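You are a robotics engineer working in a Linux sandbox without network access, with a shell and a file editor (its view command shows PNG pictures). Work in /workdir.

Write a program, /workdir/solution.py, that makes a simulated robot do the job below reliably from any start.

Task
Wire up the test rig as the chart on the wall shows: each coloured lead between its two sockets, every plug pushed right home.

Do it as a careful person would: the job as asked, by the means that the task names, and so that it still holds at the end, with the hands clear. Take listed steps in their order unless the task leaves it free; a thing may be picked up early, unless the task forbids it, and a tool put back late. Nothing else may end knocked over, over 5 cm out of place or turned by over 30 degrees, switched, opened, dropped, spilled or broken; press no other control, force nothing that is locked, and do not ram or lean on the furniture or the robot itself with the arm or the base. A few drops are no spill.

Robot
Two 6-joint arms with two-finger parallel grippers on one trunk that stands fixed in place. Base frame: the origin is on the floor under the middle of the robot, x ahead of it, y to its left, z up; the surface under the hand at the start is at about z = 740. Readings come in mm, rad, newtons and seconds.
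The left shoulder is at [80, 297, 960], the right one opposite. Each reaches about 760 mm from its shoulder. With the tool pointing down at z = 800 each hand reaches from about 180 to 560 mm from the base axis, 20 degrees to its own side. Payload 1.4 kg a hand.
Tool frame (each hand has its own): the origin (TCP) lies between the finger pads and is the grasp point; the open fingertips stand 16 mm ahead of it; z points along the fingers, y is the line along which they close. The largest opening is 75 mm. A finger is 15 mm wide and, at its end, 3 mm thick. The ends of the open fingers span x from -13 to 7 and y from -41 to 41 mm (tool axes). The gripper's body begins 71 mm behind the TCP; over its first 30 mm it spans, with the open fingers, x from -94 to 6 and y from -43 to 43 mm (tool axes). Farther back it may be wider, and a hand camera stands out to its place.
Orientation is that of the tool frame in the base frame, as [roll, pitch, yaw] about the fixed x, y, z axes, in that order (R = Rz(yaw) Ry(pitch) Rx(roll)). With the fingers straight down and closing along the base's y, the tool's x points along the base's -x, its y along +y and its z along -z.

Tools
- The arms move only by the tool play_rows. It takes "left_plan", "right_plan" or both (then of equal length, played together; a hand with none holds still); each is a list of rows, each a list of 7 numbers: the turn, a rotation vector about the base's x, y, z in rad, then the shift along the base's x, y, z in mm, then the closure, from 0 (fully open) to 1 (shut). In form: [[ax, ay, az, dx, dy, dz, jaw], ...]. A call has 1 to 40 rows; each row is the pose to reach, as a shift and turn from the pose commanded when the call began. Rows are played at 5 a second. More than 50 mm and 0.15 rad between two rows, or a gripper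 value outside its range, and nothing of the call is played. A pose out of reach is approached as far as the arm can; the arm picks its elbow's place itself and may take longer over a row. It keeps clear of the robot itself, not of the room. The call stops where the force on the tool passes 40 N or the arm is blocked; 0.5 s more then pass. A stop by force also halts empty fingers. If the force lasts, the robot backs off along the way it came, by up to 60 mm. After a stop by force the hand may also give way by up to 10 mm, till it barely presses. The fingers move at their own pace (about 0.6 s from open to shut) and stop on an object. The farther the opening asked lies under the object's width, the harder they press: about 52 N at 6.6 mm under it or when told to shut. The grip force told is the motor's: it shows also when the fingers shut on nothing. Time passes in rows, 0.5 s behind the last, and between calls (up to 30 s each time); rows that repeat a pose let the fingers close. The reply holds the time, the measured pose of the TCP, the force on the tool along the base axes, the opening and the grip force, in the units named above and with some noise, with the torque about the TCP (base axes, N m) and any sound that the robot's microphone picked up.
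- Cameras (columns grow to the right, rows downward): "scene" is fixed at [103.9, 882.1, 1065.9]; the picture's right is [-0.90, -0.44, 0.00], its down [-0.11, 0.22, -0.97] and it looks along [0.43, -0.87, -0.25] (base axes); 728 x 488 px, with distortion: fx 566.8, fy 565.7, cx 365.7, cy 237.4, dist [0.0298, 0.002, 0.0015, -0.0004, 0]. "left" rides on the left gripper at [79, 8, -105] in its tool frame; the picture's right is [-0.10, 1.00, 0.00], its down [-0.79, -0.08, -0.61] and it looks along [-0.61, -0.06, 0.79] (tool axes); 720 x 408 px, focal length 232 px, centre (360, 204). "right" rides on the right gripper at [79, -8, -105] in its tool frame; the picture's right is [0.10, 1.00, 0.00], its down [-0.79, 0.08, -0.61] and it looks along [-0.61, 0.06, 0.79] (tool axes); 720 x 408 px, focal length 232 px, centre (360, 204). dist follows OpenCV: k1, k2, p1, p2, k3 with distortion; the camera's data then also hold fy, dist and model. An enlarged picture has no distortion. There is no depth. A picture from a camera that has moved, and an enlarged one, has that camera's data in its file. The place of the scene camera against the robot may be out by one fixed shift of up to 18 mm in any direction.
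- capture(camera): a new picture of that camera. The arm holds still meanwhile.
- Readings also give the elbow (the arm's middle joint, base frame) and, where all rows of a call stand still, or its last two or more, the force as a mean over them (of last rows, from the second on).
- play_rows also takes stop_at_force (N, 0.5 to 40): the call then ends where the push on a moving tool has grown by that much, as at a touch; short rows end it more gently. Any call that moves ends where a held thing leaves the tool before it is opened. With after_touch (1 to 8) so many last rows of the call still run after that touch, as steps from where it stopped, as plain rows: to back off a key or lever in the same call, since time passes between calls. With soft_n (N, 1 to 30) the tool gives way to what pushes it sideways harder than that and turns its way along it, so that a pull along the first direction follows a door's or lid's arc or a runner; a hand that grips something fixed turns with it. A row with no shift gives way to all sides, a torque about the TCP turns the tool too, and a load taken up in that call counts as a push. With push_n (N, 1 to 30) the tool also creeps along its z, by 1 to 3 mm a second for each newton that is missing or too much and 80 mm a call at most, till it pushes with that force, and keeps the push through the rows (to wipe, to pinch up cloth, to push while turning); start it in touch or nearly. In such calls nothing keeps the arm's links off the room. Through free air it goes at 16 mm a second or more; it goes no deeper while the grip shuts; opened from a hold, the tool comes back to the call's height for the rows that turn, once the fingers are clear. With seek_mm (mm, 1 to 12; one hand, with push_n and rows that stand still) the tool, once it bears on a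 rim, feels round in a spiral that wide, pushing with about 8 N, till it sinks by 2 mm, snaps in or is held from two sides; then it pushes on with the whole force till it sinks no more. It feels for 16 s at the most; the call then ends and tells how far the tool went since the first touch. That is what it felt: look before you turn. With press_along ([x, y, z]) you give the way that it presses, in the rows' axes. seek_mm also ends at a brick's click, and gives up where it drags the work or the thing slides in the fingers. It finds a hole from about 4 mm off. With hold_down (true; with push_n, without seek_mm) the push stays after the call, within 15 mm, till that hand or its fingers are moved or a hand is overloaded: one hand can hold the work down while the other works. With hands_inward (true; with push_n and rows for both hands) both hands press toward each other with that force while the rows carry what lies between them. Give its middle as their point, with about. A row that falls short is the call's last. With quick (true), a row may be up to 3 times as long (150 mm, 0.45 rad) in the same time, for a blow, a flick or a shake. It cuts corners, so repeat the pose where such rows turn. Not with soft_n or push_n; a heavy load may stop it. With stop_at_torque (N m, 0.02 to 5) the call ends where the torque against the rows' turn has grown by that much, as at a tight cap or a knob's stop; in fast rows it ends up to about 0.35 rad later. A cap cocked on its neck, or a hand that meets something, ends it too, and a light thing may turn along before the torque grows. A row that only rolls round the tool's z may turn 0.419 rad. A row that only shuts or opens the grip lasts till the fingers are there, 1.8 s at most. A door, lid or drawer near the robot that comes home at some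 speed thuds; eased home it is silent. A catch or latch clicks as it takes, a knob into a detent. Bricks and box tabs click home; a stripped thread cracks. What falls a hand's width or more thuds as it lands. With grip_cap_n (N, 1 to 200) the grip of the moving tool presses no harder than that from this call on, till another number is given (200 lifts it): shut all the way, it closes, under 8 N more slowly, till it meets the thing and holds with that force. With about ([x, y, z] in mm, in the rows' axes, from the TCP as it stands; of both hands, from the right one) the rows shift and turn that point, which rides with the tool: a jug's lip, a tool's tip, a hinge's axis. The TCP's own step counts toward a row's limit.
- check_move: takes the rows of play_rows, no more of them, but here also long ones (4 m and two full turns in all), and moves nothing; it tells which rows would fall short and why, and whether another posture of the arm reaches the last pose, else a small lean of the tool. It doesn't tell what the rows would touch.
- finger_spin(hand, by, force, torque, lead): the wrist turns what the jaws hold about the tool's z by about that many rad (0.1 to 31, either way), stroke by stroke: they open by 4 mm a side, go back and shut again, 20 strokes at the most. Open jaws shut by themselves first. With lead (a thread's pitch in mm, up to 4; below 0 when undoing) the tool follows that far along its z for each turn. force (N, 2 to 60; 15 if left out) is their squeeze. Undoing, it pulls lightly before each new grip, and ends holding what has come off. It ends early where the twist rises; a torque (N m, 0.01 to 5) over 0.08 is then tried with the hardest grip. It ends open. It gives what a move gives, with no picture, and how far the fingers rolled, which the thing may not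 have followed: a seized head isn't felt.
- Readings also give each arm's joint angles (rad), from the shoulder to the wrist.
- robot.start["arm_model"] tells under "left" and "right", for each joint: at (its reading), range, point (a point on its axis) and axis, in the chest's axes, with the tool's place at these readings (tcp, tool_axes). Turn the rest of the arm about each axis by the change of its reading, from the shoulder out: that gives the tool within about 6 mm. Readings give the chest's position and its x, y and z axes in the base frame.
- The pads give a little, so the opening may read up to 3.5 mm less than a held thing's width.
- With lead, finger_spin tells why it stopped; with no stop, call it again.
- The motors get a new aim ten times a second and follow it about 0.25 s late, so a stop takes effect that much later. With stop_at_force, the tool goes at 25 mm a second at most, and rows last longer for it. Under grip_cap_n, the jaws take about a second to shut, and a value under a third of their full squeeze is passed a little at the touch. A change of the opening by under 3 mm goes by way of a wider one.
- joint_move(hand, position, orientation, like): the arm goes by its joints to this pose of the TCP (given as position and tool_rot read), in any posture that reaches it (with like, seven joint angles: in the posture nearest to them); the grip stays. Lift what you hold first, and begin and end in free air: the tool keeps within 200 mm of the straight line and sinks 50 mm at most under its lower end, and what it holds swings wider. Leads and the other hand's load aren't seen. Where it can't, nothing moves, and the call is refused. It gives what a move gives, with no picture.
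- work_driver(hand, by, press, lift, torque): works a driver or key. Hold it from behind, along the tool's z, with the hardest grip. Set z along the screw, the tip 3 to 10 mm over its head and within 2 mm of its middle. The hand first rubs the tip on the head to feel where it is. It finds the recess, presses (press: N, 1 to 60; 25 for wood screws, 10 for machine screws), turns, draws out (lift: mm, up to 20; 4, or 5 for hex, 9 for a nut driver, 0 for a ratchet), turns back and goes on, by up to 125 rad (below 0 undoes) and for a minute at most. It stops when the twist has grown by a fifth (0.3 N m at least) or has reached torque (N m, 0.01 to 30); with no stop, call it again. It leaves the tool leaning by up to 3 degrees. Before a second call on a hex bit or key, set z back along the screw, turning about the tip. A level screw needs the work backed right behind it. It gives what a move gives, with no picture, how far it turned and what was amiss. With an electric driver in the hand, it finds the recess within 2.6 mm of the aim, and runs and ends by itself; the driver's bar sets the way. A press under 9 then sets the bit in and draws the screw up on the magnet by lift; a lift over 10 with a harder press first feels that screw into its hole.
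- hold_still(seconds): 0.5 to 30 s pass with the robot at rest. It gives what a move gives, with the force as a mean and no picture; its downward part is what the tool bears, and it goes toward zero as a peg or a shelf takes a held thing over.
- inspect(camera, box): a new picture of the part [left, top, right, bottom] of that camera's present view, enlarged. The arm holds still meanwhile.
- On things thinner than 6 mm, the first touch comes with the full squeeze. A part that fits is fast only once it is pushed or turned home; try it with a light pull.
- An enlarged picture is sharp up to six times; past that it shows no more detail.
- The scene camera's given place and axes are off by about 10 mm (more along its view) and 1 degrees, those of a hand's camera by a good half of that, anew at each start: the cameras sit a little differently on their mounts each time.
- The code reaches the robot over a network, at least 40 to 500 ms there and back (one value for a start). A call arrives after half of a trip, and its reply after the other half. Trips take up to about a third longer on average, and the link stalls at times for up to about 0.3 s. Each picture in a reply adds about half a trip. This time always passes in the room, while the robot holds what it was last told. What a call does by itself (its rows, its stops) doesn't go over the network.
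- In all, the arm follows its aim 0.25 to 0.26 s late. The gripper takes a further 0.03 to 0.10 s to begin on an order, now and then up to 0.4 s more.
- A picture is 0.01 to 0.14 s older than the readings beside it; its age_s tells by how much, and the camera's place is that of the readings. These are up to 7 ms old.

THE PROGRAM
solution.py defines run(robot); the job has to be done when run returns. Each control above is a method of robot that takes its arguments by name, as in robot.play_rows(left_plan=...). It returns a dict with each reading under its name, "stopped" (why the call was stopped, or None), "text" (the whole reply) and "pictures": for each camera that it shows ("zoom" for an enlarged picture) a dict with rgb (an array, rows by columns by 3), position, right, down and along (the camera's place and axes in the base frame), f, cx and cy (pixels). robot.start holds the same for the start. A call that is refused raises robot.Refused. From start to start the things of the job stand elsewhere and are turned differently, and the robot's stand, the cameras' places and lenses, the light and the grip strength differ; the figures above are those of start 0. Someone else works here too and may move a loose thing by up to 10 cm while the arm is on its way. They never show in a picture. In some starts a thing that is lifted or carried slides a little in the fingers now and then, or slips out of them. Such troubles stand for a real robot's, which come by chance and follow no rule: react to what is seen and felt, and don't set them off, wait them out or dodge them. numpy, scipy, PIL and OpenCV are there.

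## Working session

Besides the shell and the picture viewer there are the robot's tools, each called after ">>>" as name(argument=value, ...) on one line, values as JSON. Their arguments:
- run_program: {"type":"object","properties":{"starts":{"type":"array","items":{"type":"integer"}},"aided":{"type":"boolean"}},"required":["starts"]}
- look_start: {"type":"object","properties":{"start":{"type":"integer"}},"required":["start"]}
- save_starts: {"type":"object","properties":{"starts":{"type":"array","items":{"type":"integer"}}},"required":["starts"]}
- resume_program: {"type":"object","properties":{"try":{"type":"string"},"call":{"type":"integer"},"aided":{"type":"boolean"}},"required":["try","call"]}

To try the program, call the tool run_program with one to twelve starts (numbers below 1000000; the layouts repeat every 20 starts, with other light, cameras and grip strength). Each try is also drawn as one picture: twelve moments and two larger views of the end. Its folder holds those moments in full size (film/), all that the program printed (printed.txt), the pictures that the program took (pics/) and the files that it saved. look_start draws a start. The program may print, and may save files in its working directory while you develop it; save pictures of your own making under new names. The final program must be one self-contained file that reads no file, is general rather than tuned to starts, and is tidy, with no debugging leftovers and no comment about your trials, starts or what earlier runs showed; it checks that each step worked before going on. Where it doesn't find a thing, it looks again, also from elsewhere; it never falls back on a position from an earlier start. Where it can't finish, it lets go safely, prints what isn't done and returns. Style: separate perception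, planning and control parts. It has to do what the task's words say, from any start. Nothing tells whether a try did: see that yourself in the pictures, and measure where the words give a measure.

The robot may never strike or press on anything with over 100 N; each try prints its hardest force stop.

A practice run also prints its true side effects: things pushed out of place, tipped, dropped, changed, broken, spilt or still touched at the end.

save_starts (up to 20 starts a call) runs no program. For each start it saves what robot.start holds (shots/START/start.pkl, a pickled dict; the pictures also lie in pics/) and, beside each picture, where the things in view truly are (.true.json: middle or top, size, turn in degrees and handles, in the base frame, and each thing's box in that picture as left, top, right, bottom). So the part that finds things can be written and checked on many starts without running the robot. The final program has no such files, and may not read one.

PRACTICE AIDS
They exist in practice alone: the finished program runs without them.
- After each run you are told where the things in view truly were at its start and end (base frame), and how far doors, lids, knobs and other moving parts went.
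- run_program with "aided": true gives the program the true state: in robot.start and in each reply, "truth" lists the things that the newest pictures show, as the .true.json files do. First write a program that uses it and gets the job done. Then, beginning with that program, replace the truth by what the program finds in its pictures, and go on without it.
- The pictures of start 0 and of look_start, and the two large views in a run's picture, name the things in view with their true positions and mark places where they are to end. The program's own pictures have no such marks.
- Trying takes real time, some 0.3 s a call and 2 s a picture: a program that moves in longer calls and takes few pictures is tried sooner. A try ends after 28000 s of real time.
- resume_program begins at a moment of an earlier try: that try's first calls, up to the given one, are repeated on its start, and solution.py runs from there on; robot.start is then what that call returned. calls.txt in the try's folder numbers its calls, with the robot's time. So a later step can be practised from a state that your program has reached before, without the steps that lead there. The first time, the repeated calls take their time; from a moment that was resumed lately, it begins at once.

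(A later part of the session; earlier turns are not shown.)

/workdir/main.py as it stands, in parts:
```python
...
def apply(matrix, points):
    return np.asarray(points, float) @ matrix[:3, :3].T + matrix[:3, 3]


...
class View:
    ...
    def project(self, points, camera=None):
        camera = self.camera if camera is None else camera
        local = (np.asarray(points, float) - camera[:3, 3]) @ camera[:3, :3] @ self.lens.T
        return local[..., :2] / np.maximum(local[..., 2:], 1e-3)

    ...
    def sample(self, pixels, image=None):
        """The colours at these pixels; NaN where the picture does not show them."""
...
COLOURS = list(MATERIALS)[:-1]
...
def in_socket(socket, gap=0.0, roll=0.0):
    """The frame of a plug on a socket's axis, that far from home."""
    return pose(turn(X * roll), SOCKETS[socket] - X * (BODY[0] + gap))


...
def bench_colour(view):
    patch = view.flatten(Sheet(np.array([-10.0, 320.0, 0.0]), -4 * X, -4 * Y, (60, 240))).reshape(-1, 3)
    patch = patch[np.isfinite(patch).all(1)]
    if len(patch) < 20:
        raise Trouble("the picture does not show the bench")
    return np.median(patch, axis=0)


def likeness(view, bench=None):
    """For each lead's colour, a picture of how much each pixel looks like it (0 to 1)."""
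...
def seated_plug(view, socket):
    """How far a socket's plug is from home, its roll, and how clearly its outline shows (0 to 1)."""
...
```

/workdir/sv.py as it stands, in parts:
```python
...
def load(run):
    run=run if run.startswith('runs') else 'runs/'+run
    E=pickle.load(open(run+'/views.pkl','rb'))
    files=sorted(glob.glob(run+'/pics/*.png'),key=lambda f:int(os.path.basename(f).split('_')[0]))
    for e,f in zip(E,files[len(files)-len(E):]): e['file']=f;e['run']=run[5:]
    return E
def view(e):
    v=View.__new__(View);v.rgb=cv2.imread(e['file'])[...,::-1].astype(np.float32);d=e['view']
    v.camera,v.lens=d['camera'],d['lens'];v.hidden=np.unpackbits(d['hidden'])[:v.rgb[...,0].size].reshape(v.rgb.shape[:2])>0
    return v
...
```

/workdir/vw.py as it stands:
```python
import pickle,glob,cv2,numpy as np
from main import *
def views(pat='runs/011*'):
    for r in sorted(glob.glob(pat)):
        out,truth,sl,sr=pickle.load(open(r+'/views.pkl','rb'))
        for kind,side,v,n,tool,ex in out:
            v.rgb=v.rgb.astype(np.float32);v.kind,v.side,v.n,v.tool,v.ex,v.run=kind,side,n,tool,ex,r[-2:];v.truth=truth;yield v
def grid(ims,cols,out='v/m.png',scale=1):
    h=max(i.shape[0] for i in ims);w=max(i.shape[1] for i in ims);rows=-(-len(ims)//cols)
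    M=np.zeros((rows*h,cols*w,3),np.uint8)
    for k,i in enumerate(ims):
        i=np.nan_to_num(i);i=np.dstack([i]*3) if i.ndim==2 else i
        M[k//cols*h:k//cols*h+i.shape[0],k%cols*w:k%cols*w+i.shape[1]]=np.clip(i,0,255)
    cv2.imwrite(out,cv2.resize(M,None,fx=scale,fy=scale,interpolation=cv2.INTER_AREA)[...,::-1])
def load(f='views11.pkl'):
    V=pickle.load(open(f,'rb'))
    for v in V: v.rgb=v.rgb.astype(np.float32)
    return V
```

```bash
cd /workdir && cat src/b_rig.py src/c_hand.py src/f_chart.py
```

```text
# ----------------------------------------------------------------------------------------------
# Perception: pictures and the rig
# ----------------------------------------------------------------------------------------------

@dataclass
class Sheet:
    """A flat grid of sample points: rows run along `down`, columns along `across`."""
    origin: np.ndarray
    down: np.ndarray
    across: np.ndarray
    shape: tuple

    def point(self, row, column):
        return self.origin + np.multiply.outer(row, self.down) + np.multiply.outer(column, self.across)

    def cell(self, points):
        offset = np.asarray(points) - self.origin
        return np.stack([offset @ axis / (axis @ axis) for axis in (self.down, self.across)], -1)


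def front_sheet(left, right, top, bottom, step, x=0.0):
    """Part of an upright plane, as seen from the robot."""
    shape = round((top - bottom) / step) + 1, round((left - right) / step) + 1
    return Sheet(np.array([x, left, top]), -step * Z, -step * Y, shape)


class View:
    """A picture together with the pose of its camera."""

    def __init__(self, picture, camera):
        self.rgb = np.asarray(picture["rgb"], np.float32)
        self.lens = np.array([[picture["f"], 0, picture["cx"] - 0.5],
                              [0, picture["f"], picture["cy"] - 0.5], [0, 0, 1]])
        self.camera = camera
        self.hidden = np.zeros(self.rgb.shape[:2], bool)

    @property
    def eye(self):
        return self.camera[:3, 3]

    def project(self, points, camera=None):
        camera = self.camera if camera is None else camera
        local = (np.asarray(points, float) - camera[:3, 3]) @ camera[:3, :3] @ self.lens.T
        return local[..., :2] / np.maximum(local[..., 2:], 1e-3)

    def ray(self, pixels):
        pixels = np.asarray(pixels, float)
        flat = (pixels - self.lens[:2, 2]) / self.lens[0, 0]
        return np.concatenate([flat, np.ones_like(flat[..., :1])], -1) @ self.camera[:3, :3].T

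    def hit(self, pixels, axis, level):
        """Where the pixels' rays meet the plane on which that coordinate has that level."""
        ray = self.ray(pixels)
        return self.eye + ray * ((level - self.eye[axis]) / ray[..., axis])[..., None]

    def sample(self, pixels, image=None):
        """The colours at these pixels; NaN where the picture does not show them."""
        image = self.rgb if image is None else image
        spots = np.clip(pixels, -9, 9999).astype(np.float32).reshape(-1, pixels.shape[-2], 2)
        values = cv2.remap(image, spots, None, cv2.INTER_LINEAR, borderMode=cv2.BORDER_REPLICATE)
        blind = cv2.remap(self.hidden.astype(np.uint8), spots, None, cv2.INTER_NEAREST, borderValue=1)
        values[blind > 0] = np.nan
        return values.reshape(pixels.shape[:-1] + image.shape[2:])

    def flatten(self, sheet):
        """The picture as it lies on a sheet."""
        return self.sample(self.project(sheet.point(*np.indices(sheet.shape))))


def peak(scores):
    """The place of the highest score, finer than a cell, and that score."""
    place = np.array(np.unravel_index(np.argmax(scores), scores.shape))
    best, fine = scores[tuple(place)], place.astype(float)
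    for axis, step in enumerate(np.eye(scores.ndim, dtype=int)):
        if not 0 < place[axis] < scores.shape[axis] - 1:
            return fine, -1.0
        before, after = scores[tuple(place - step)], scores[tuple(place + step)]
        fine[axis] += 0.5 * (before - after) / min(before + after - 2 * best, -1e-9)
    return fine, float(best)


@dataclass
class Marks:
    """Known points and where a picture shows them. Each counts along its `ways` (pixel axes)."""
    points: np.ndarray
    pixels: np.ndarray
    ways: np.ndarray

    @classmethod
    def spots(cls, points, pixels, spread):
        points, pixels = np.reshape(points, (-1, 3)), np.reshape(pixels, (-1, 2))
        return cls(points.repeat(2, 0), pixels.repeat(2, 0), np.tile(np.eye(2), (len(points), 1)) / spread)

    def __add__(self, other):
        return Marks(*(np.concatenate(pair) for pair in zip(vars(self).values(), vars(other).values())))

    def misses(self, view, camera=None):
        return ((view.project(self.points, camera) - self.pixels) * self.ways).sum(1)


def robust(misses):
    """Misses rescaled so that far-off ones count little in a least-squares fit."""
    return np.sign(misses) * np.sqrt(4 * np.log1p(misses ** 2 / 4))


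def fit_camera(view, marks, expected, shift_spread, turn_spread):
    """Move the view's camera so that the marks fit, while it stays near the expected pose."""
    spread = np.repeat([shift_spread, turn_spread], 3)

    def misses(step):
        return np.r_[robust(marks.misses(view, nudged(expected, step * spread))), step]

    found = least_squares(misses, difference(view.camera, expected) / spread, method="lm", max_nfev=200)
    view.camera = nudged(expected, found.x * spread)


def find_socket_row(view):
    """Find the row of sockets in a picture whose camera pose is known only in the base frame.

    Returns the marks of the sockets seen, or None.
    """
    light = np.log(view.rgb.max(2) + 15)
    dark = cv2.GaussianBlur(light, (0, 0), 5.5) - cv2.GaussianBlur(light, (0, 0), 2.8)
    rows, columns = np.nonzero((dark == cv2.dilate(dark, np.ones((7, 7)))) & (dark > 0.03) & ~view.hidden)
    blobs = np.c_[columns, rows].astype(float)
    level = view.hit(blobs, 0, 540.0)[:, 2] - BENCH_Z
    blobs = blobs[(view.ray(blobs)[:, 0] > 0) & (level > -80) & (level < 150)]
    if len(blobs) < 8:
        return None
    empty = np.ones(light.shape, np.uint8)
    empty[blobs[:, 1].astype(int), blobs[:, 0].astype(int)] = 0
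    nearness = np.exp(-cv2.distanceTransform(empty, cv2.DIST_L2, 5) ** 2 / 12)
    smooth = np.log(cv2.GaussianBlur(view.rgb, (0, 0), 1.5) + 10)
    leading = [np.clip(smooth[..., c] - np.delete(smooth, c, 2).max(2), -0.2, 0.2) * 10 for c in (2, 1, 0)]
    places = np.r_[SOCKETS[:, 1], [BOXES[box][0] for box in ("MOTOR", "END STOP", "MAGNET")]]
    first, second = (blobs[i.ravel()] for i in np.indices((len(blobs),) * 2))
    gap = first - second
    likely = (gap[:, 0] > 100) & (np.abs(gap[:, 1]) < 0.45 * gap[:, 0])
    first, second = first[likely], second[likely]
    if not len(first):
        return None
    best, found = 0.0, None
    for (i, j), depth_ratio in itertools.product([(3, 14), (5, 15), (6, 13), (9, 14), (3, 10)],
                                                 np.linspace(-0.4, 0.4, 17)):
        share = (places - places[j]) / (places[i] - places[j])
        share = share * (1 + depth_ratio) / (1 + depth_ratio * share)
        pixels = second[:, None] + share[:, None] * (first - second)[:, None]
        u, v = (np.clip(np.rint(pixels[..., k]).astype(int), 0, light.shape[1 - k] - 1) for k in (0, 1))
        score = nearness[v[:, :16], u[:, :16]].sum(1) + sum(leading[k][v[:, 16 + k], u[:, 16 + k]] for k in range(3))
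        if score.max() > best:
            best, found = score.max(), pixels[score.argmax(), :16]
    if best < 10:
        return None
    distance = np.linalg.norm(found[:, None] - blobs, axis=2)
    seen = distance.min(1) < 4
    return Marks.spots(SOCKETS[seen], blobs[distance.argmin(1)[seen]], 1.0)


def ring_marks(view, reach=4.0, step=0.25):
    """The middles of the sockets' rings."""
    size = round((RING_RADIUS + 2) / step)
    radius = np.hypot(*(np.indices((2 * size + 1,) * 2) - size)) * step
    outside = (radius > RING_RADIUS) * (radius < RING_RADIUS + 2)
    inside = (radius < RING_RADIUS) * (radius > RING_RADIUS - 2)
    kernel = (outside / outside.sum() - inside / inside.sum()).astype(np.float32)
    half = size * step + reach
    points, pixels = [], []
    for socket in SOCKETS:
        sheet = front_sheet(socket[1] + half, socket[1] - half, socket[2] + half, socket[2] - half, step)
        patch = view.flatten(sheet)
        if np.isnan(patch).any():
            continue
        contrast = np.linalg.norm([cv2.matchTemplate(patch[..., c].copy(), kernel, cv2.TM_CCORR) for c in range(3)],
                                  axis=0)
        place, score = peak(contrast)
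        if score > 0.15 * patch.mean():
            points.append(socket)
            pixels.append(view.project(sheet.point(*(place + size))))
    return Marks.spots(points, pixels, 0.15 * np.sqrt(view.lens[0, 0] / 232))


def edge_marks(view, reach=3.0, step=0.25):
    """Points on the outlines of the boxes' fronts."""
    points, normals = [], []
    for middle, width, height, _ in BOXES.values():
        for side in (-1, 1):
            for z in np.arange(10, height - 5, 9):
                points.append([EDGE_DEPTH, middle + side * width / 2, z])
                normals.append(Y)
        for y in np.arange(8, width - 5, 15):
            points += [[EDGE_DEPTH, middle - width / 2 + y, z] for z in (FOOT, height)]
            normals += [Z, Z]
    points, normals = np.array(points, float), np.array(normals)
    offsets = np.arange(-reach, reach + step, step)
    along = np.cross(normals, X)
    profiles = sum(view.sample(view.project((points + shift * along)[:, None] + offsets[:, None] * normals[:, None]))
                   for shift in (-2, -1, 0, 1, 2))
    slopes = np.linalg.norm(ndimage.gaussian_filter1d(np.log(profiles / 5 + 20), 2, axis=1, order=1), axis=2)
    keep, found = [], []
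    for i, slope in enumerate(slopes):
        if np.isfinite(slope).all():
            place, score = peak(slope)
            if score > 0.01:
                keep.append(i)
                found.append(points[i] + normals[i] * (place[0] * step - reach))
    points, found = points[keep], np.reshape(found, (-1, 3))
    tangent = unit(view.project(points + along[keep]) - view.project(points))
    return Marks(points, view.project(found), tangent[:, ::-1] * [1, -1] / (0.8 * view.lens[0, 0] / 232))


class Panel:
    """The print on the boxes' fronts, remembered in order to find the rig in later pictures."""

    STEP = 0.5

    def __init__(self):
        self.patches = {}                        # (y, z) -> (pixels per mm, half width, half height, picture)

    @staticmethod
    def places():
        """(y, z, half width, half height) of the rings and labels."""
        for _, y, z in SOCKETS:
            yield y, z, 9.0, 9.0
            yield y, z + 17.0, 13.0, 7.5
        for middle, _, _, _ in BOXES.values():
            for shift in (-14.0, 14.0):
                yield middle + shift, 15.0, 14.0, 7.5

    @staticmethod
    def grey(patch):
        return patch @ np.float32([0.3, 0.5, 0.2])

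    def learn(self, view):
        """Keep each patch from the picture that shows it best."""
        for y, z, wide, high in self.places():
            patch = view.flatten(front_sheet(y + wide, y - wide, z + high, z - high, self.STEP))
            detail = np.linalg.norm(np.diff(view.project([[0, y, z], [0, y, z + 1]]), axis=0))
            if np.isfinite(patch).all() and detail > self.patches.get((y, z), (0,))[0]:
                self.patches[y, z] = detail, wide, high, self.grey(patch)

    def marks(self, view, reach):
        """Where the picture shows the patches, searched for within reach of where they should be."""
        points, pixels = [], []
        for (y, z), (learnt, wide, high, patch) in self.patches.items():
            sheet = front_sheet(y + wide + reach, y - wide - reach, z + high + reach, z - high - reach, self.STEP)
            middle = view.project([[0, y, z], [0, y, z + 1]])
            detail = np.linalg.norm(middle[1] - middle[0])
            if np.isnan(view.sample(middle)).any() or not 0.3 < detail < 30:
                continue
            seen = self.grey(view.flatten(sheet))
            blind = np.isnan(seen)
            seen[blind] = np.nanmean(seen)
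            soft = 0.3 / self.STEP
            seen = cv2.GaussianBlur(seen, (0, 0), np.hypot(soft, 0.7 / learnt / self.STEP))
            known = cv2.GaussianBlur(patch, (0, 0), np.hypot(soft, 0.7 / detail / self.STEP))
            place, score = peak(cv2.matchTemplate(seen, known, cv2.TM_CCOEFF_NORMED))
            row, column = np.rint(place).astype(int)
            if score > 0.85 and blind[row:row + patch.shape[0], column:column + patch.shape[1]].mean() < 0.03:
                points.append([0, y, z])
                pixels.append(view.project(sheet.point(*(place + (np.array(patch.shape) - 1) / 2))))
        return Marks.spots(points, pixels, 0.25 * np.sqrt(view.lens[0, 0] / 232))


# ----------------------------------------------------------------------------------------------
# Perception: where a hand really is
# ----------------------------------------------------------------------------------------------

FULL_OPENING = 75.0
FINGERTIP = np.array([7.0, 1.5, 16.0])           # a fingertip's rear corner; y counts from the pad
FINGER_PARTS = [                                 # convex parts of a finger; y counts from the pad
    [(7, 0, 16), (7, 3, 16), (-7, 0, 16), (-7, 3, 16), (7, 12, -22), (7, 0, -22), (-40, 0, -22), (-40, 7, -22)],
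    [(7, 9, -10), (7, 0, -10), (-28, 0, -10), (7, 0, -66), (7, 30, -66), (-60, 0, -45), (-40, 32, -50),
     (-94, 0, -66), (-94, 30, -66)],
]
PALM = [(x, y, z) for x in (-94, 12) for y in (-50, 50) for z in (-66, -95)]


def finger_parts(opening):
    """The convex parts of both fingers, in the tool frame."""
    return [(np.array(part, float) + Y * opening / 2) * [1, side, 1] for side in (-1, 1) for part in FINGER_PARTS]


def cover(view, parts, margin):
    """The pixels that these convex parts cover, widened by a margin in pixels."""
    mask = np.zeros(view.hidden.shape, np.uint8)
    for part in parts:
        cv2.fillConvexPoly(mask, cv2.convexHull(np.clip(view.project(part), -2e4, 2e4).astype(np.int32)), 1)
    size = 2 * round(margin) + 1
    return cv2.dilate(mask, np.ones((size, size))) > 0


def fingertip_marks(views):
    """The tips of the open fingers, from pictures before different backgrounds (tool frame)."""
    view = views[0]
    tips = (FINGERTIP + Y * FULL_OPENING / 2) * [[1, -1, 1], [1, 1, 1]]
    expected = view.project(tips)
    across = unit(expected[1] - expected[0])
    upward = np.array([across[1], -across[0]])
    scale = np.linalg.norm(expected[1] - expected[0]) / np.linalg.norm(tips[1] - tips[0])
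    light = np.max([cv2.GaussianBlur(v.rgb.max(2), (0, 0), 0.7) for v in views], axis=0)
    dark = (light < (np.percentile(light, 6) + np.percentile(light, 70)) / 2).astype(np.uint8)
    dark = cv2.morphologyEx(dark, cv2.MORPH_OPEN, cv2.getStructuringElement(cv2.MORPH_ELLIPSE, (7, 7)))
    count, labels, stats, middles = cv2.connectedComponentsWithStats(dark)
    fingers = [i for i in range(1, count) if labels[-1].tolist().count(i) > 10 * scale]
    if len(fingers) != 2:
        return None
    found = []
    for i in sorted(fingers, key=lambda i: middles[i, 0]):
        pixels = np.argwhere(labels == i)[:, ::-1]
        height = pixels @ upward
        top = pixels[height > height.max() - 1.2 * scale]
        if np.ptp(top @ across) > 5.5 * scale:
            return None
        found.append(across * (top @ across).mean() + upward * height.max())
    if abs(unit(found[1] - found[0]) @ upward) > 0.04:
        return None
    return Marks.spots(tips, found, 0.7)


class Chain:
    """An arm's kinematics as its readings tell them, in the base frame."""

    JOINTS = [0, 1, 3, 4, 5, 6]

    def __init__(self, start, side):
        model = start["arm_model"][side]
        self.home, self.limits, points, axes = (np.array(model[key], float)[self.JOINTS]
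                                                for key in ("at", "range", "point", "axis"))
        self.points, self.axes = points + start["chest position"], unit(axes)
        self.tool = pose(Rotation.from_matrix(np.transpose(model["tool_axes"])).as_matrix(),
                         np.add(model["tcp"], start["chest position"]))

    def forward(self, joints):
        """The tool's pose and its Jacobian."""
        moved, axes, points = np.eye(4), [], []
        for point, axis, angle in zip(self.points, self.axes, joints - self.home):
            axes.append(moved[:3, :3] @ axis)
            points.append(apply(moved, point))
            rotation = turn(axis * angle)
            moved = moved @ pose(rotation, point - rotation @ point)
        tool = moved @ self.tool
        return tool, np.c_[np.cross(axes, tool[:3, 3] - points), axes].T

    def solve(self, goal, joints):
        """The joint angles near these that reach the goal, or None."""
        joints = np.array(joints, float)
        for _ in range(40):
            tool, jacobian = self.forward(joints)
            step = np.linalg.lstsq(jacobian, difference(goal, tool), rcond=None)[0]
            size = np.abs(step).max()
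            joints += step * min(1.0, 0.3 / max(size, 1e-9))
            if size < 1e-5:
                return joints
        return None

    def slack(self, joints):
        """The least distance of a joint from its limits."""
        return min((joints - self.limits[:, 0]).min(), (self.limits[:, 1] - joints).min())


class Calibration:
    """A running estimate of how an arm's readings relate to the rig (an iterated Kalman filter).

    Its state: the rig's place in the base frame (x, y, z, yaw), the camera's error on its mount,
    the joints' zero errors, and their play, which changes whenever they move.
    """

    RIG, MOUNT, ZERO, PLAY = slice(0, 4), slice(4, 10), slice(10, 16), slice(16, 22)
    PLAY_SPREAD = np.radians([0.2, 0.1, 0.1, 0.15, 0.2, 0.2])
    SPREAD = np.r_[100, 200, 4, 0.1, 12, 12, 12, 0.012, 0.012, 0.012, 0.01, 0.015, 0.025, 0.04, 0.04, 0.04, PLAY_SPREAD]

    def __init__(self, chain, mount):
        self.chain, self.given_mount = chain, mount
        self.state = np.r_[540.0, 150.0, BENCH_Z, np.zeros(19)]
        self.covariance = np.diag(self.SPREAD ** 2)
        self.joints = chain.home

    def rig(self, state=None):
        x, y, z, yaw = (self.state if state is None else state)[self.RIG]
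        return pose(turn(Z * yaw), (x, y, z))

    def mount(self, state=None):
        return nudged(self.given_mount, (self.state if state is None else state)[self.MOUNT])

    def tool(self, joints, state=None):
        state = self.state if state is None else state
        return inverse(self.rig(state)) @ self.chain.forward(joints + state[self.ZERO] + state[self.PLAY])[0]

    def camera(self, joints, state=None):
        return self.tool(joints, state) @ self.mount(state)

    def joints_for(self, tool, near):
        """The readings at which the tool really has this pose, or None."""
        error = self.state[self.ZERO] + self.state[self.PLAY]
        joints = self.chain.solve(self.rig() @ tool, near + error)
        return None if joints is None else joints - error

    def moved_to(self, joints):
        kept = np.ones(len(self.state))
        kept[self.PLAY] = np.exp(-np.abs(joints - self.joints).max() / 0.5)
        self.state = self.state * kept
        self.covariance = self.covariance * np.outer(kept, kept) + np.diag((1 - kept ** 2) * self.SPREAD ** 2)
        self.joints = joints

    def fitted(self, misses):
        """State and covariance once the measurement misses(state) has been taken in."""
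        root = np.linalg.cholesky(self.covariance)
        step = np.zeros(len(self.state))
        for _ in range(6):
            now = misses(self.state + root @ step)
            slopes = np.array([misses(self.state + root @ (step + 1e-4 * way)) - now
                               for way in np.eye(len(step))]).T * 1e4
            for scale in (30.0, 10.0, 4.0, 2.0, 2.0, 2.0):
                change = np.zeros(len(step)) if scale == 30.0 else change
                weights = 1 / (1 + ((now + slopes @ change) / scale) ** 2) if scale < 30 else np.ones(len(now))
                normal = (slopes.T * weights) @ slopes + np.eye(len(step))
                change = np.linalg.solve(normal, -(slopes.T * weights) @ now - step)
            step += change
            if np.abs(slopes @ change).max() < 0.3:
                break
        return self.state + root @ step, root @ np.linalg.inv(normal) @ root.T

    def take_fingertips(self, view, marks):
        self.state, self.covariance = self.fitted(lambda state: marks.misses(view, self.mount(state)))

    def take_rig(self, view, marks, keep=True):
        """Take in what a picture shows of the rig, and put its camera right."""
        state, covariance = self.fitted(lambda state: marks.misses(view, self.camera(self.joints, state)))
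        view.camera = self.camera(self.joints, state)
        if keep:
            self.state, self.covariance = state, covariance


# ----------------------------------------------------------------------------------------------
# Perception: the chart
# ----------------------------------------------------------------------------------------------

WALL = front_sheet(320.0, -460.0, 500.0, 200.0, 1.0, x=140.0)
INK_HUES = {"red": 355.0, "orange": 24.0, "yellow": 50.0, "green": 140.0, "blue": 218.0}


def chart_dots(chart):
    """Row and column of the dots that stand for the sockets, in the rig's order, or None."""
    radius = np.hypot(*(np.indices((15, 15)) - 7))
    ring, disc = (radius > 5) & (radius < 7), radius < 3.5
    light = np.log(chart.mean(2) + 20)
    contrast = cv2.filter2D(np.nan_to_num(light, nan=np.nanmean(light)), -1, ring / ring.sum() - disc / disc.sum())
    near = cv2.dilate(np.minimum(contrast, 0.15), np.ones((5, 7)))
    box_numbers = [number for number, box in enumerate(BOXES.values()) for _ in box[3]]
    places = np.arange(len(SOCKETS)) + box_numbers
    best, dots = 0.0, None
    for pitch, slope in itertools.product(np.arange(21.0, 27.0, 0.15), np.arange(-0.04, 0.041, 0.005)):
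        offsets = np.rint(np.outer(places * pitch, [slope, 1])).astype(int)
        offsets -= offsets.min(0)
        rows, columns = near.shape - offsets.max(0)
        score = sum(near[r:r + rows, c:c + columns] for r, c in offsets)
        score += 0.1 * sum(contrast[r:r + rows, c:c + columns] for r, c in offsets)
        if score.max() > best:
            best, dots = score.max(), offsets + np.unravel_index(score.argmax(), score.shape)
    if dots is None or dots.min() < 12 or (near[tuple(dots.T)] > 0.08).sum() < len(dots) - 2:
        return None
    return np.array([dot - 3 + np.unravel_index(contrast[dot[0] - 3:dot[0] + 4, dot[1] - 3:dot[1] + 4].argmax(), (7, 7))
                     for dot in dots])


def ink(profile):
    """The colour of the wire in the middle of a profile across it, or None if there is none."""
    paper = np.median(np.r_[profile[:4], profile[-4:]], axis=0)
    wire = profile[len(profile) // 2 - 3:len(profile) // 2 + 4].mean(0) / paper
    if np.ptp(wire) > 0.1:
        hue = cv2.cvtColor(np.float32([[wire]]), cv2.COLOR_RGB2HSV)[0, 0, 0]
        return min(INK_HUES, key=lambda name: abs(wrap(np.radians(hue - INK_HUES[name]))))
    return "black" if wire.mean() < 0.72 else "white" if wire.mean() < 0.955 else None


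def read_chart(view):
    """For each lead's colour, the numbers of its two sockets; None if the chart can't be read."""
    chart = view.flatten(WALL)
    dots = chart_dots(chart) if np.isfinite(chart).any() else None
    if dots is None:
        return None
    wiring = {}
    for socket, (row, column) in enumerate(dots):
        patch = chart[row + 17:row + 22, column - 11:column + 12]
        if patch.shape[:2] != (5, 23) or np.isnan(patch).any():
            return None
        wiring.setdefault(ink(patch.mean(0)), []).append(socket)
    wiring.pop(None, None)
    return wiring if all(len(wiring.get(colour, ())) == 2 for colour in COLOURS) else None
```

```bash
cd /workdir && cat tr.sh stat.sh; ls runs | tail -12; ./tr.sh 018_start51 | cut -c1-170 | head -150
```

```text
#!/bin/sh
grep -v "settle\|push 8\|push 18.*SNAP" runs/$1/trace.txt | awk '!/INSPECT/ || $6>2.2 || $10<0.55' | sed 's/ pitch -\?0\b//; s/ 6.0)/)/g; s/ w 10.[789]//' | cut -c1-${4:-150} | awk -v a=${2:-0} -v b=${3:-9999} '$1+0>=a && $1+0<=b'
#!/bin/sh
for d in runs/$1_*; do t=$d/trace.txt; echo ${d#runs/} ins $(grep -c INSERT $t) feel $(grep -c "push 8" $t) snap $(grep -c SNAP $t) laid $(grep -c LAID $t) none $(grep -c "EXAMINE none" $t) blocked $(grep -c BLOCKED $t) pinch $(grep -c PINCH $t) trouble $(grep -c "TROUBLE\|STOP" $t) maxgap $(grep INSPECT $t | awk '{print $6}' | sort -n | tail -1) minq $(grep INSPECT $t | awk '{print $10}' | sort -n | head -1) minshare $(grep PICK $t | sed 's/.*share //' | sort -n | head -1 | cut -c1-4) $(tail -1 $t); done
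014_start69
015_start47
016_start47
017_start47
018_start41
018_start42
018_start44
018_start48
018_start50
018_start51
018_start52
018_start67
28 54s RIG [523.9 139.9 735.4   0.2] [489.4 146.1 736.6   0.7]
30 62s PLAN 13.6 {'yellow': -435, 'blue': -510}white {'green': 5}red black orange green yellow blue {'gre': [256, 214], 'red': [60, 100], 'whi': [-26,
42 88s PICK right yellow (-76 -276) yaw -4 share 0.98 held [ 1.5  0.2 -0.3]
48 99s  LAID (-100 -456) yaw -25
61 122s PICK right yellow (-68 -242) yaw 34 share 0.99 held [-0.4  0.5 -0. ]
67 134s  LAID (-80 -424) yaw -25
80 156s PICK right blue (-86 -373) yaw 34 share 0.96 held [-1.8  0.9 -0.3]
86 168s  LAID (-100 -531) yaw -25
99 190s PICK right blue (-107 -338) yaw 36 share 0.93 held [-1.7  1.  -0.1]
105 202s  LAID (-80 -499) yaw 0
121 233s PICK right white (-106 -29) yaw 9 share 0.96 held [-0.3  0.4 -0.2]
125 240s  INSERT 13 roll 0 seen dz -0.1
144 280s PICK right white (-108 -22) yaw 72 share 0.93 held [-1.1  0.7  0.1]
148 287s  INSERT 15 roll 0 seen dz -0.0
159 313s PLAN 5.4 {'green': 10}red black orange green yellow blue {'gre': [256, 216], 'red': [62, 102], 'bla': [-112, -70], 'ora': [-172, -134], 'yel'
172 338s PICK left green (-56 216) yaw -16 share 0.92 held [-1.4 -0.2 -0.2]
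178 350s  LAID (-100 -11) yaw -25
196 381s DRAWN green (-46 236) yaw 38
210 407s PICK left green (-47 193) yaw 31 share 0.98 held [ 0.8  0.9 -0.1]
216 419s  LAID (-100 31) yaw -25
229 440s PICK left red (-77 104) yaw -12 share 0.95 held [ 0.8 -0.  -0.1]
233 446s  INSERT 0 roll 0 seen dz -2.2 pitch -1
252 484s PICK left red (-79 68) yaw -44 share 0.94 held [-0.8  0.9 -0.3]
256 491s  INSERT 4 roll 0 seen dz -1.7
265 510s PLAN 2.1 black orange yellow green blue {'gre': [14, 36], 'bla': [-70, -112], 'ora': [-134, -172], 'yel': [-452, -424], 'blu': [-530, -500]}
278 536s PICK left black (-50 -69) yaw -4 share 0.94 held [-1.5  0.4 -0.2]
282 542s  INSERT 3 roll 0 seen dz -1.5 pitch -1
301 580s PICK left black (-48 -99) yaw -44 share 0.96 held [-0.9 -0.4 -0.3]
305 588s  INSERT 1 roll -0 seen dz -0.0
314 608s PLAN 2.5 orange green yellow blue {'gre': [36, 14], 'ora': [-136, -174], 'yel': [-470, -442], 'blu': [-532, -502]}
327 636s PICK right orange (-136 -175) yaw -16 share 0.98 held [1.9 0.1 0. ]
331 642s  INSERT 12 roll -0 seen dz 0.6 pitch 1
352 692s PICK right orange (-113 -138) yaw 52 share 1.00 held [-2.7  3.9 -1. ]
356 699s  INSERT 8 roll -0 seen dz 1.3 pitch -1
365 718s PLAN 2.4 green yellow blue {'gre': [36, 16], 'yel': [-456], 'blu': [-506, -532]}
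377 742s PICK left green (-127 15) yaw -26 share 0.97 held [-0.6  1.  -0.2]
381 749s  INSERT 11 roll 0 seen dz -1.9
400 787s PICK left green (-88 20) yaw 62 share 0.90 held [ 2.3 -0.2  0.2]
404 795s  INSERT 6 roll 0 seen dz 1.0 pitch 1
413 814s PLAN 2.6 yellow blue {'yel': [-470, -450], 'blu': [-502, -532]}
428 842s BLOCKED yellow (-101 -447) yaw 24 share 0.98
438 860s DRAWN yellow (-101 -447) yaw 24
449 878s PICK right yellow (-91 -476) yaw 3 share 0.75 held [1.4 0.8 0.3] w 11.2
453 885s  INSERT 10 roll -0 seen dz 4.6 pitch 4
459 904s  push 18 [28.9 25.8 20.5] -> [29.4 26.7 21.7] w 11.1 
460 908s  push 24 [29.4 26.7 21.7] -> [29.6 26.5 21.6] w 11.1 
469 920s EXAMINE none yellow (-128 -418) yaw 38 ['(-114 -338) yaw -82 pitch 0']
483 956s PICK right yellow (-117 -341 9.4) yaw -79 pitch -14 share 0.76 held [3.6 1.6 0.5]
484 958s STOP ['next_lead', 'insert'] stopped in row 7 (right hand): the held thing left the tool; the commanded pose is now the measured one
484 958s TROUBLE the right arm was stopped on its way
505 1007s PICK right yellow (-119 -335 9.0) yaw -85 pitch -12 share 0.75 held [4.2 4.3 0.2]
509 1015s  INSERT 7 roll 10 seen dz 3.4 pitch 5
543 1109s  push 18 [ 6.8  0.1 -1.6] -> [ 9.3 -0.3 -1.2] 
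544 1112s  push 24 [ 9.3 -0.3 -1.2] -> [13.6 -0.2  0.5] SNAP
550 1122s PLAN 0.1 blue {'blu': [-342, -158]}
556 1128s TROUBLE no arm can take the blue plug
567 1149s PICK right blue (-133 -340) yaw -75 share 1.00 held [1.9 0.2 0.2]
571 1157s  INSERT 14 roll 0 seen dz 1.7
600 1219s DRAWN blue (-16 -160 7.4) yaw -66 pitch -6
614 1245s STOP ['next_lead', 'draw_out'] stopped in row 4 (left hand): the held thing left the tool; the commanded pose is now the measured one
614 1245s TROUBLE the left arm was stopped on its way
659 1347s TROUBLE no loose blue plug is to be seen
674 1379s STOP ['draw_out', 'grip'] stopped in row 3 (left hand): the held thing left the tool; the commanded pose is now the measured one
679 1387s DRAWN blue (-17 -165 8.3) yaw -53 pitch -10
699 1425s DRAWN blue (-16 -165 8.6) yaw -51 pitch -11
741 1527s TROUBLE no loose blue plug is to be seen
749 1538s TROUBLE no arm can take the blue plug
771 1585s DRAWN blue (-23 -169 10.6) yaw -48 pitch -19
787 1621s EXAMINE none blue (-36 -192) yaw -45 []
828 1717s TROUBLE no loose blue plug is to be seen
852 1738s INSPECT 10 gap 4.5 roll -5 q 0.52
865 1771s TROUBLE the fingers missed the yellow plug
868 1774s INSPECT 10 gap 5.2 roll 10 q 0.50
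877 1790s TROUBLE the fingers missed the yellow plug
880 1793s INSPECT 10 gap 4.8 roll 0 q 0.51
892 1818s TROUBLE the fingers missed the yellow plug
895 1820s INSPECT 10 gap 4.8 roll 5 q 0.51
905 1840s TROUBLE the fingers missed the yellow plug
922 1856s PLAN 0.1 blue {'blu': [-174]}
938 1884s DRAWN blue (-41 -177 12.4) yaw -47 pitch -27
951 1914s Traceback (most recent call last):
  File "/workdir/dev.py", line 103, in go
    body(job,d) if body else job.run()
                             ~~~~~~~^^
  File "/workdir/main.py", line 1834, in run
    elif missing := self.wire_all():
                    ~~~~~~~~~~~~~^^
  File "/workdir/main.py", line 1825, in wire_all
    left.remove(self.next_lead(left))
                ~~~~~~~~~~~~~~^^^^^^
  File "/workdir/dev.py", line 18, in g
    try: r=f(*a,**k)
           ~^^^^^^^^
  File "/workdir/main.py", line 1797, in next_lead
    self.persist(lambda: self.wire(colour), 12)
    ~~~~~~~~~~~~^^^^^^^^^^^^^^^^^^^^^^^^^^^^^^^
  File "/workdir/main.py", line 1707, in persist
    if step():
       ~~~~^^
  File "/workdir/main.py", line 1797, in <lambda>
    self.persist(lambda: self.wire(colour), 12)
                         ~~~~~~~~~^^^^^^^^
  File "/workdir/main.py", line 1757, in wire
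    self.fetch(plug, lambda plug: socket_errand(self.arms, plug, socket, self.loops(), self.bench, self.plugged))
    ~~~~~~~~~~^^^^^^^^^^^^^^^^^^^^^^^^^^^^^^^^^^^^^^^^^^^^^^^^^^^^^^^^^^^^^^^^^^^^^^^^^^^^^^^^^^^^^^^^^^^^^^^^^^^
  File "/workdir/main.py", line 1723, in fetch
    if errand is None or not self.pick(errand.arm, plug, errand.hold):
                             ~~~~~~~~~^^^^^^^^^^^^^^^^^^^^^^^^^^^^^^^
  File "/workdir/dev.py", line 18, in g
    try: r=f(*a,**k)
           ~^^^^^^^^
  File "/workdir/main.py", line 1582, in pick
    self.straddle(arm, plug.frame @ hold)
    ~~~~~~~~~~~~~^^^^^^^^^^^^^^^^^^^^^^^^
  File "/workdir/main.py", line 1576, in straddle
    ~~~~~~~~~~^^^^^^^^^^^^^^^^^^^^^^^^^^^^^^^^^^^^^^^^^^^^^^^
  File "/workdir/dev.py", line 18, in g
    try: r=f(*a,**k)
           ~^^^^^^^^
    self.approach(goal, way)
    ~~~~~~~~~~~~~^^^^^^^^^^^
  File "/workdir/dev.py", line 18, in g
    try: r=f(*a,**k)
           ~^^^^^^^^
  File "/workdir/main.py", line 1349, in approach
    self.follow([end - share * run_up for share in (0.7, 1, 1, 1, 0.8, 0.6, 0.4, 0.25, 0.1, 0)])
    ~~~~~~~~~~~^^^^^^^^^^^^^^^^^^^^^^^^^^^^^^^^^^^^^^^^^^^^^^^^^^^^^^^^^^^^^^^^^^^^^^^^^^^^^^^^^
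  File "/workdir/main.py", line 1325, in follow
    if not self.play(aims + aims[-1:], opening):
           ~~~~~~~~~^^^^^^^^^^^^^^^^^^^^^^^^^^^
  File "/workdir/dev.py", line 23, in g
    if after: after(r,*a,**k)
              ~~~~~^^^^^^^^^^
  File "/workdir/dev.py", line 33, in played
    if d.robot.n>d.limit: raise RuntimeError('call limit')
                          ^^^^^^^^^^^^^^^^^^^^^^^^^^^^^^^^
RuntimeError: call limit

951 1914s END real 3588
```

```bash
cd /workdir && cat runs/018_*/trace.txt | grep settle | sed 's/.*settle //' | awk '{n=NF; c[n]++} END{for(k in c) print k, c[k]}'; for d in runs/018_*; do grep settle $d/trace.txt | awk -v d=${d#runs/018_start} 'NF>=7 || substr($4,2)+0>3.5 {print d, $0}'; done | head -50; for d in runs/018_*; do grep PLAN $d/trace.txt | head -1 | cut -c1-110; done
```

```text
2 88
3 31
4 35
6 1
9 1
41 113 210s   settle [1.1, 0.9, 0.6, 0.9]
41 297 557s   settle [1.1, 0.8, 1.1, 1.3]
41 335 623s   settle [3.7, 2.6, 2.1, 1.8]
41 436 804s   settle [0.7, 1.5, 0.8, 1.3]
48 84 171s   settle [2.9, 2.8, 2.6, 0.5]
48 145 294s   settle [1.3, 0.9, 0.9, 1.0]
48 170 346s   settle [1.3, 1.0, 0.9, 1.4]
48 196 409s   settle [1.7, 2.4, 2.5, 0.8]
48 217 452s   settle [4.6, 0.9]
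48 308 632s   settle [4.5, 0.8]
48 364 760s   settle [2.5, 1.8, 2.7, 1.6]
48 406 839s   settle [3.7, 1.5, 0.3]
48 456 937s   settle [2.8, 1.8, 3.1, 0.9]
48 560 1157s   settle [1.8, 1.6, 2.2, 0.1]
50 128 257s   settle [4.2, 1.6, 2.3, 1.7]
51 118 229s   settle [3.1, 1.6, 4.5, 2.0]
51 457 898s   settle [5.3, 5.5, 6.3, 6.1]
51 480 952s   settle [4.4, 1.0]
51 518 1040s   settle [3.9, 3.8, 1.4, 3.5]
51 523 1055s   settle [1.7, 1.4, 1.8, 2.2]
51 529 1071s   settle [4.3, 2.4, 2.6, 2.7]
51 535 1087s   settle [5.2, 2.7, 3.7, 0.6]
51 541 1102s   settle [1.7, 5.1, 1.4, 3.0]
51 763 1573s   settle [3.6, 2.0, 3.1, 2.2]
51 858 1761s   settle [1.7, 1.8, 3.0, 3.6]
51 885 1808s   settle [2.0, 1.7, 1.9, 0.2]
51     arm.settle(shifted(goal, 15 * Z), -Z, FINGERTIP * Z, 1.5)
51   File "/workdir/main.py", line 1354, in settle
52 83 158s   settle [3.4, 2.5, 2.0, 2.0]
52 132 249s   settle [9.5, 0.8]
52 143 270s   settle [1.5, 0.7, 1.0, 0.3]
52 160 305s   settle [3.8, 2.6, 2.0, 0.4]
52 171 327s   settle [2.0, 1.7, 1.0, 0.6]
52 316 594s   settle [1.4, 1.7, 1.0, 1.2]
52 343 644s   settle [2.7, 1.6, 1.1, 0.4]
52 360 680s   settle [2.8, 1.9, 2.1, 1.5]
67 111 216s   settle [1.1, 1.0, 0.9, 0.3]
67 181 361s   settle [7.1, 1.9, 3.2, 0.9]
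67 224 445s   settle [1.8, 1.5, 2.3, 0.9]
67 291 575s   settle [4.0, 1.7, 1.5, 4.7]
67 301 600s   settle [4.2, 1.0]
67 346 695s   settle [7.3, 0.7]
67 447 885s   settle [1.4, 0.9, 1.2, 1.3]
67 464 916s   settle [5.6, 1.3]
67 498 987s   settle [1.3, 0.8, 0.8, 1.2]
31 59s PLAN 12.5 {'green': 275}red black {'yellow': -115, 'blue': -435}white {'orange': -240}yellow orange gre
30 59s PLAN 14.2 {'yellow': -435, 'blue': -510}white {'green': 10}red black orange green yellow blue {'gre': [
31 60s PLAN 13.5 {'green': 275}red black {'yellow': -110, 'blue': -435}white {'orange': -240}yellow orange gre
33 69s PLAN 13.6 {'green': 275}red black {'yellow': -105, 'blue': -435}white {'orange': -240}yellow orange gre
31 66s PLAN 12.6 {'green': 275}red black {'yellow': -95, 'blue': -435}white {'orange': -240}yellow orange gree
30 62s PLAN 13.6 {'yellow': -435, 'blue': -510}white {'green': 5}red black orange green yellow blue {'gre': [2
31 62s PLAN 11.4 {'green': 275}red black {'yellow': -460}orange blue white green yellow {'gre': [184, 220], 'r
31 63s PLAN 13.3 {'green': 275}red black {'yellow': -120, 'blue': -435}white {'orange': -240}yellow orange gre
```

```bash
cd /workdir && cat devlib.py mv.py an11.py; cat t13.py | head -40; nproc
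```

```text
import numpy as np, pickle, time
from scipy.spatial.transform import Rotation as Rot
np.set_printoptions(precision=2,suppress=True,linewidth=200)
DOWN=np.diag([-1.,1,-1])
def ori(yaw,tilt,roll=0):
    return (Rot.from_euler('z',yaw,degrees=True)*Rot.from_euler('x',roll,degrees=True)*Rot.from_euler('y',-tilt,degrees=True)).as_matrix()@DOWN
class Log:
    """wraps robot, logs all replies (without pixels)"""
    def __init__(s,robot):
        s.r=robot; s.start=robot.start; s.Refused=robot.Refused; s.n=0; s.log=[s.strip('start',{},robot.start)]; s.last=dict(robot.start)
    def strip(s,name,kw,r):
        d={k:v for k,v in r.items() if k!='pictures'}
        d['pictures']={c:{a:b for a,b in p.items() if a!='rgb'} for c,p in r.get('pictures',{}).items()}
        return dict(n=s.n,name=name,kw=kw,r=d)
    def __getattr__(s,name):
        f=getattr(s.r,name)
        def g(**kw):
            s.n+=1
            r=f(**kw); s.log.append(s.strip(name,kw,r)); s.last.update({k:v for k,v in r.items() if k!='pictures'}); return r
        return g
    def save(s): pickle.dump(s.log,open('log.pkl','wb'))
class Arm:
    def __init__(s,robot,h):
        s.robot=robot;s.h=h;s.jaw=0.
        s.cp,s.cR=s.p,s.R
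    @property
    def p(s): return np.array(s.robot.last[s.h+'_position'])
    @property
    def R(s): return Rot.from_euler('xyz',s.robot.last[s.h+'_tool_rot']).as_matrix()
    @property
    def F(s): return np.array(s.robot.last[s.h+'_contact_force'])
    def rel(s,d,w=(0,0,0),jaw=None,step=35,hold=0,n=None,**kw):
        d=np.array(d,float);w=np.array(w,float)
        if jaw is not None: s.jaw=jaw
        if n is None: n=int(max(1,np.ceil(np.linalg.norm(d)/step),np.ceil(np.linalg.norm(w)/.11)))
        rows=[[*map(float,w*i/n),*map(float,d*i/n),s.jaw] for i in range(1,n+1)]
        rows+=[rows[-1]]*hold
        r=s.robot.play_rows(**{s.h+'_plan':rows},**kw)
        s.cp=s.cp+d;s.cR=Rot.from_rotvec(w).as_matrix()@s.cR
        if r['stopped']: print('stopped',r['stopped'])
        return r
    def cmd(s,p,R,**kw):
        return s.rel(np.array(p)-s.cp,Rot.from_matrix(R@s.cR.T).as_rotvec(),**kw)
    def go(s,p,R,**kw):
        return s.rel(np.array(p)-s.p,Rot.from_matrix(R@s.R.T).as_rotvec(),**kw)
    def err(s): return s.p-s.cp, np.degrees(Rot.from_matrix(s.R@s.cR.T).as_rotvec())
def both(L,Rr,pl,pr,hold=2):
    D=[(np.array(p,float)-a.cp,Rot.from_matrix(R@a.cR.T).as_rotvec()) for a,(p,R) in ((L,pl),(Rr,pr))]
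    n=int(max(max(np.ceil(np.linalg.norm(d)/45),np.ceil(np.linalg.norm(w)/.14),1) for d,w in D))
    pl_={}
    for a,(d,w) in zip((L,Rr),D):
        rows=[[*map(float,w*i/n),*map(float,d*i/n),a.jaw] for i in range(1,n+1)]
        pl_[a.h+'_plan']=rows+[rows[-1]]*hold
        a.cp=a.cp+d;a.cR=Rot.from_rotvec(w).as_matrix()@a.cR
    r=L.robot.play_rows(**pl_)
    if r['stopped']: print('stopped',r['stopped'])

def keep(name,robot,*objs):
    """pickle objs (arms, panel, ...) without the robot"""
    import io
    class P(pickle.Pickler):
        def persistent_id(s,o): return 'robot' if o is robot else None
    with open(name+'.ck','wb') as f: P(f).dump(objs)
    print('CHECKPOINT',name,'call',robot.n)
def restore(path,robot):
    class U(pickle.Unpickler):
        def persistent_load(s,i): return robot
    return U(open(path,'rb')).load()
"""mv.py COLS SCALE RUN:a-b[z|w] ... -> v/m.png"""
import sys
from sv import *
ims=[]
for a in sys.argv[3:]:
    run,rng=a.split(':');kind=rng[-1] if rng[-1] in 'zw' else '';rng=rng.rstrip('zw');lo,_,hi=rng.partition('-')
    for e in load(run):
        if int(lo)<=e['n']<=int(hi or lo) and kind in('','z' if e['zoom'] else 'w'):
            ims.append(label(view(e).rgb[::-1,::-1][(60 if not e['zoom'] else 0):],'%s %d %s'%(run[-2:],e['n'],'/'.join(e['stack'][1:-1]))))
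grid(ims,int(sys.argv[1]),'v/m.png',float(sys.argv[2]))
import pickle,sys,numpy as np
from main import *
np.set_printoptions(precision=1,suppress=True,linewidth=200)
run='runs/'+sys.argv[1];side=sys.argv[2];L=pickle.load(open(run+'/log.pkl','rb'));E=pickle.load(open(run+'/views.pkl','rb'))
for a in sys.argv[3:]:
    lo,hi=map(int,a.split('-'))
    for e in [e for e in L if lo<=e['n']<=hi]:
        r=e['r'];p=e['kw'].get(side+'_plan')
        if not p: continue
        print(e['n'],len(p),'pos',np.array(r[side+'_position']),'F',np.array(r[side+'_contact_force']),'w',r[side+'_grip_width'],'g',r[side+'_gripper_force'],'jaw %.0f'%(75*(1-p[-1][6])))
    print()
from sv import *
from t6 import draw
ims=[]
for run in sys.argv[1:]:
  E=load(run);o=[]
  for i,e in enumerate(E):
    if 'flat' in e['info'] and e['zoom'] and 'examine' in e['stack']:
        c=e['info']['colour'];V=[view(E[i-2]),view(e)];P=[(v,likeness(v)[c]) for v in V]
        fr,sh=e['info']['fit'];f1,s1=fit_plug(P[:1],e['info']['flat'],(5,5,1e-3,1e-3,1e-3,.2));f2,s2=fit_plug(P,f1,(3,3,.5,1e-3,1e-3,.1),reaches=(2.5,1.5))
        o.append('%d%s p%.0f z%.0f %.2f/%.2f'%(e['n'],c[:2],np.degrees(np.arcsin(fr[2,0])),fr[2,3],sh,s2))
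        if run[-2:]=='49' and 500<e['n']<830 and len(ims)<24:
          for v in V:
            im=v.rgb.copy();draw(v,im,fr);k=v.project(fr[:3,3]).astype(int);ims.append(label(cv2.getRectSubPix(im,(220,220),(float(k[0]),float(k[1])))[::-1,::-1],o[-1]))
  print(run,' | '.join(o))
if ims: grid(ims,6,'v/m.png',1)
2
```

```bash
cd /workdir && cat sv.py; cat > t14.py <<'E'
from sv import *
import glob
res={}
for run in sorted(glob.glob('runs/018_*')):
    run=run[5:];E=load(run)
    W={'red':(0,4),'black':(1,3),'green':(6,11),'yellow':(7,10),'orange':(8,12),'blue':(9,14),'white':(13,15)};C={s:c for c,p in W.items() for s in p}
    for i,e in enumerate(E):
        if e['zoom'] and 'inspect' in e['stack']:
            s=e['info']['socket'];v=view(e);w=view(E[i-1]);L=likeness(v,bench_colour(w))
            def top(s,c,gap,roll):
                pts=np.array([[(x,y,6) for x in np.linspace(-10,10,9) for y in np.linspace(-3,3,5)]])
                return np.nanmean(v.sample(v.project(apply(in_socket(s,gap,roll),pts)),L[c]))
            g,r,q=seated_plug(v,s)
            res.setdefault(C[s],[]).append((round(float(top(s,C[s],g,r)),2),round(float(q),2)))
            if s in (1,3,4,6):
                o=2 if s in(1,3) else 5
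                try:
                    g,r,q=seated_plug(v,o);res.setdefault('empty',[]).append((max((round(float(top(o,c,g,r)),2),c) for c in COLOURS),round(float(q),2)))
                except Exception as x: pass
for c,v in res.items(): print(c,sorted(v)[:6] if c!='empty' else sorted(v)[::-1], 'minq',min(x[1] for x in v))
E
python3 t14.py 2>&1 | grep -v Warn | cut -c1-1100
```

```text
"""sv.py RUN COLS SCALE calls... -> v/m.png ; load(run) -> entries with rebuilt Views"""
import sys,glob,os,pickle,cv2,numpy as np
from main import *
from vw import grid
np.set_printoptions(precision=1,suppress=True,linewidth=200)
def load(run):
    run=run if run.startswith('runs') else 'runs/'+run
    E=pickle.load(open(run+'/views.pkl','rb'))
    files=sorted(glob.glob(run+'/pics/*.png'),key=lambda f:int(os.path.basename(f).split('_')[0]))
    for e,f in zip(E,files[len(files)-len(E):]): e['file']=f;e['run']=run[5:]
    return E
def view(e):
    v=View.__new__(View);v.rgb=cv2.imread(e['file'])[...,::-1].astype(np.float32);d=e['view']
    v.camera,v.lens=d['camera'],d['lens'];v.hidden=np.unpackbits(d['hidden'])[:v.rgb[...,0].size].reshape(v.rgb.shape[:2])>0
    return v
def label(im,t):
    im=np.ascontiguousarray(im);cv2.putText(im,t,(4,14),0,.5,(0,0,0),3);cv2.putText(im,t,(4,14),0,.5,(255,255,0),1);return im
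if __name__=='__main__':
    E=load(sys.argv[1]);want=[]
    for a in sys.argv[4:]:
        lo,_,hi=a.partition('-');want+=[e for e in E if int(lo)<=e['n']<=int(hi or lo)]
    grid([label(view(e).rgb[::-1,::-1][(60 if not e['zoom'] else 0):],'%d %s'%(e['n'],'/'.join(e['stack'][1:-1]))) for e in want],int(sys.argv[2]),'v/m.png',float(sys.argv[3]))
white [(0.88, 0.78), (0.9, 0.74), (0.91, 0.82), (0.91, 0.86), (0.93, 0.83), (0.94, 0.85)] minq 0.63
blue [(0.9, 0.89), (0.92, 0.97), (0.93, 0.93), (0.93, 0.95), (0.93, 0.97), (0.94, 0.96)] minq 0.88
orange [(0.76, 0.94), (0.78, 0.96), (0.83, 0.95), (0.87, 0.92), (0.87, 0.95), (0.88, 0.89)] minq 0.88
green [(0.86, 0.96), (0.94, 0.96), (0.95, 0.95), (0.96, 0.95), (0.97, 0.93), (0.97, 0.94)] minq 0.92
yellow [(0.01, 0.5), (0.01, 0.51), (0.01, 0.51), (0.01, 0.52), (0.01, 0.59), (0.95, 0.95)] minq 0.5
empty [((0.95, 'white'), 0.47), ((0.94, 'black'), 0.36), ((0.91, 'white'), 0.43), ((0.91, 'black'), 0.37), ((0.91, 'black'), 0.37), ((0.9, 'white'), 0.49), ((0.9, 'white'), 0.47), ((0.9, 'black'), 0.36), ((0.88, 'white'), 0.44), ((0.87, 'white'), 0.54), ((0.87, 'white'), 0.47), ((0.84, 'white'), 0.6), ((0.82, 'black'), 0.37), ((0.8, 'white'), 0.49), ((0.79, 'white'), 0.43), ((0.79, 'black'), 0.36), ((0.78, 'black'), 0.38), ((0.76, 'white'), 0.49), ((0.76, 'white'), 0.46), ((0.75, 'white'), 0.46), ((0.72, 'black'), 0.48), ((0.72, 'black'), 0.39), ((0.66, 'white'), 0.51), ((0.64, 'black'), 0.53), ((0.64, 'black'), 0.46), ((0.64, 'black'), 0.4), ((0.63, 'white'), 0.53), ((0.63, 'white'), 0.5), ((0.61, 'black'), 0.44), ((0.59, 'black'), 0.41), ((0.58, 'black'), 0.43), ((0.56, 'black'), 0.54)] minq 0.36
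red [(0.9, 0.88), (0.9, 0.96), (0.91, 0.64), (0.91, 0.94), (0.93, 0.93), (0.93, 0.95)] minq 0.64
black [(0.68, 0.72), (0.71, 0.69), (0.71, 0.88), (0.74, 0.64), (0.78, 0.69), (0.81, 0.87)] minq 0.64
```

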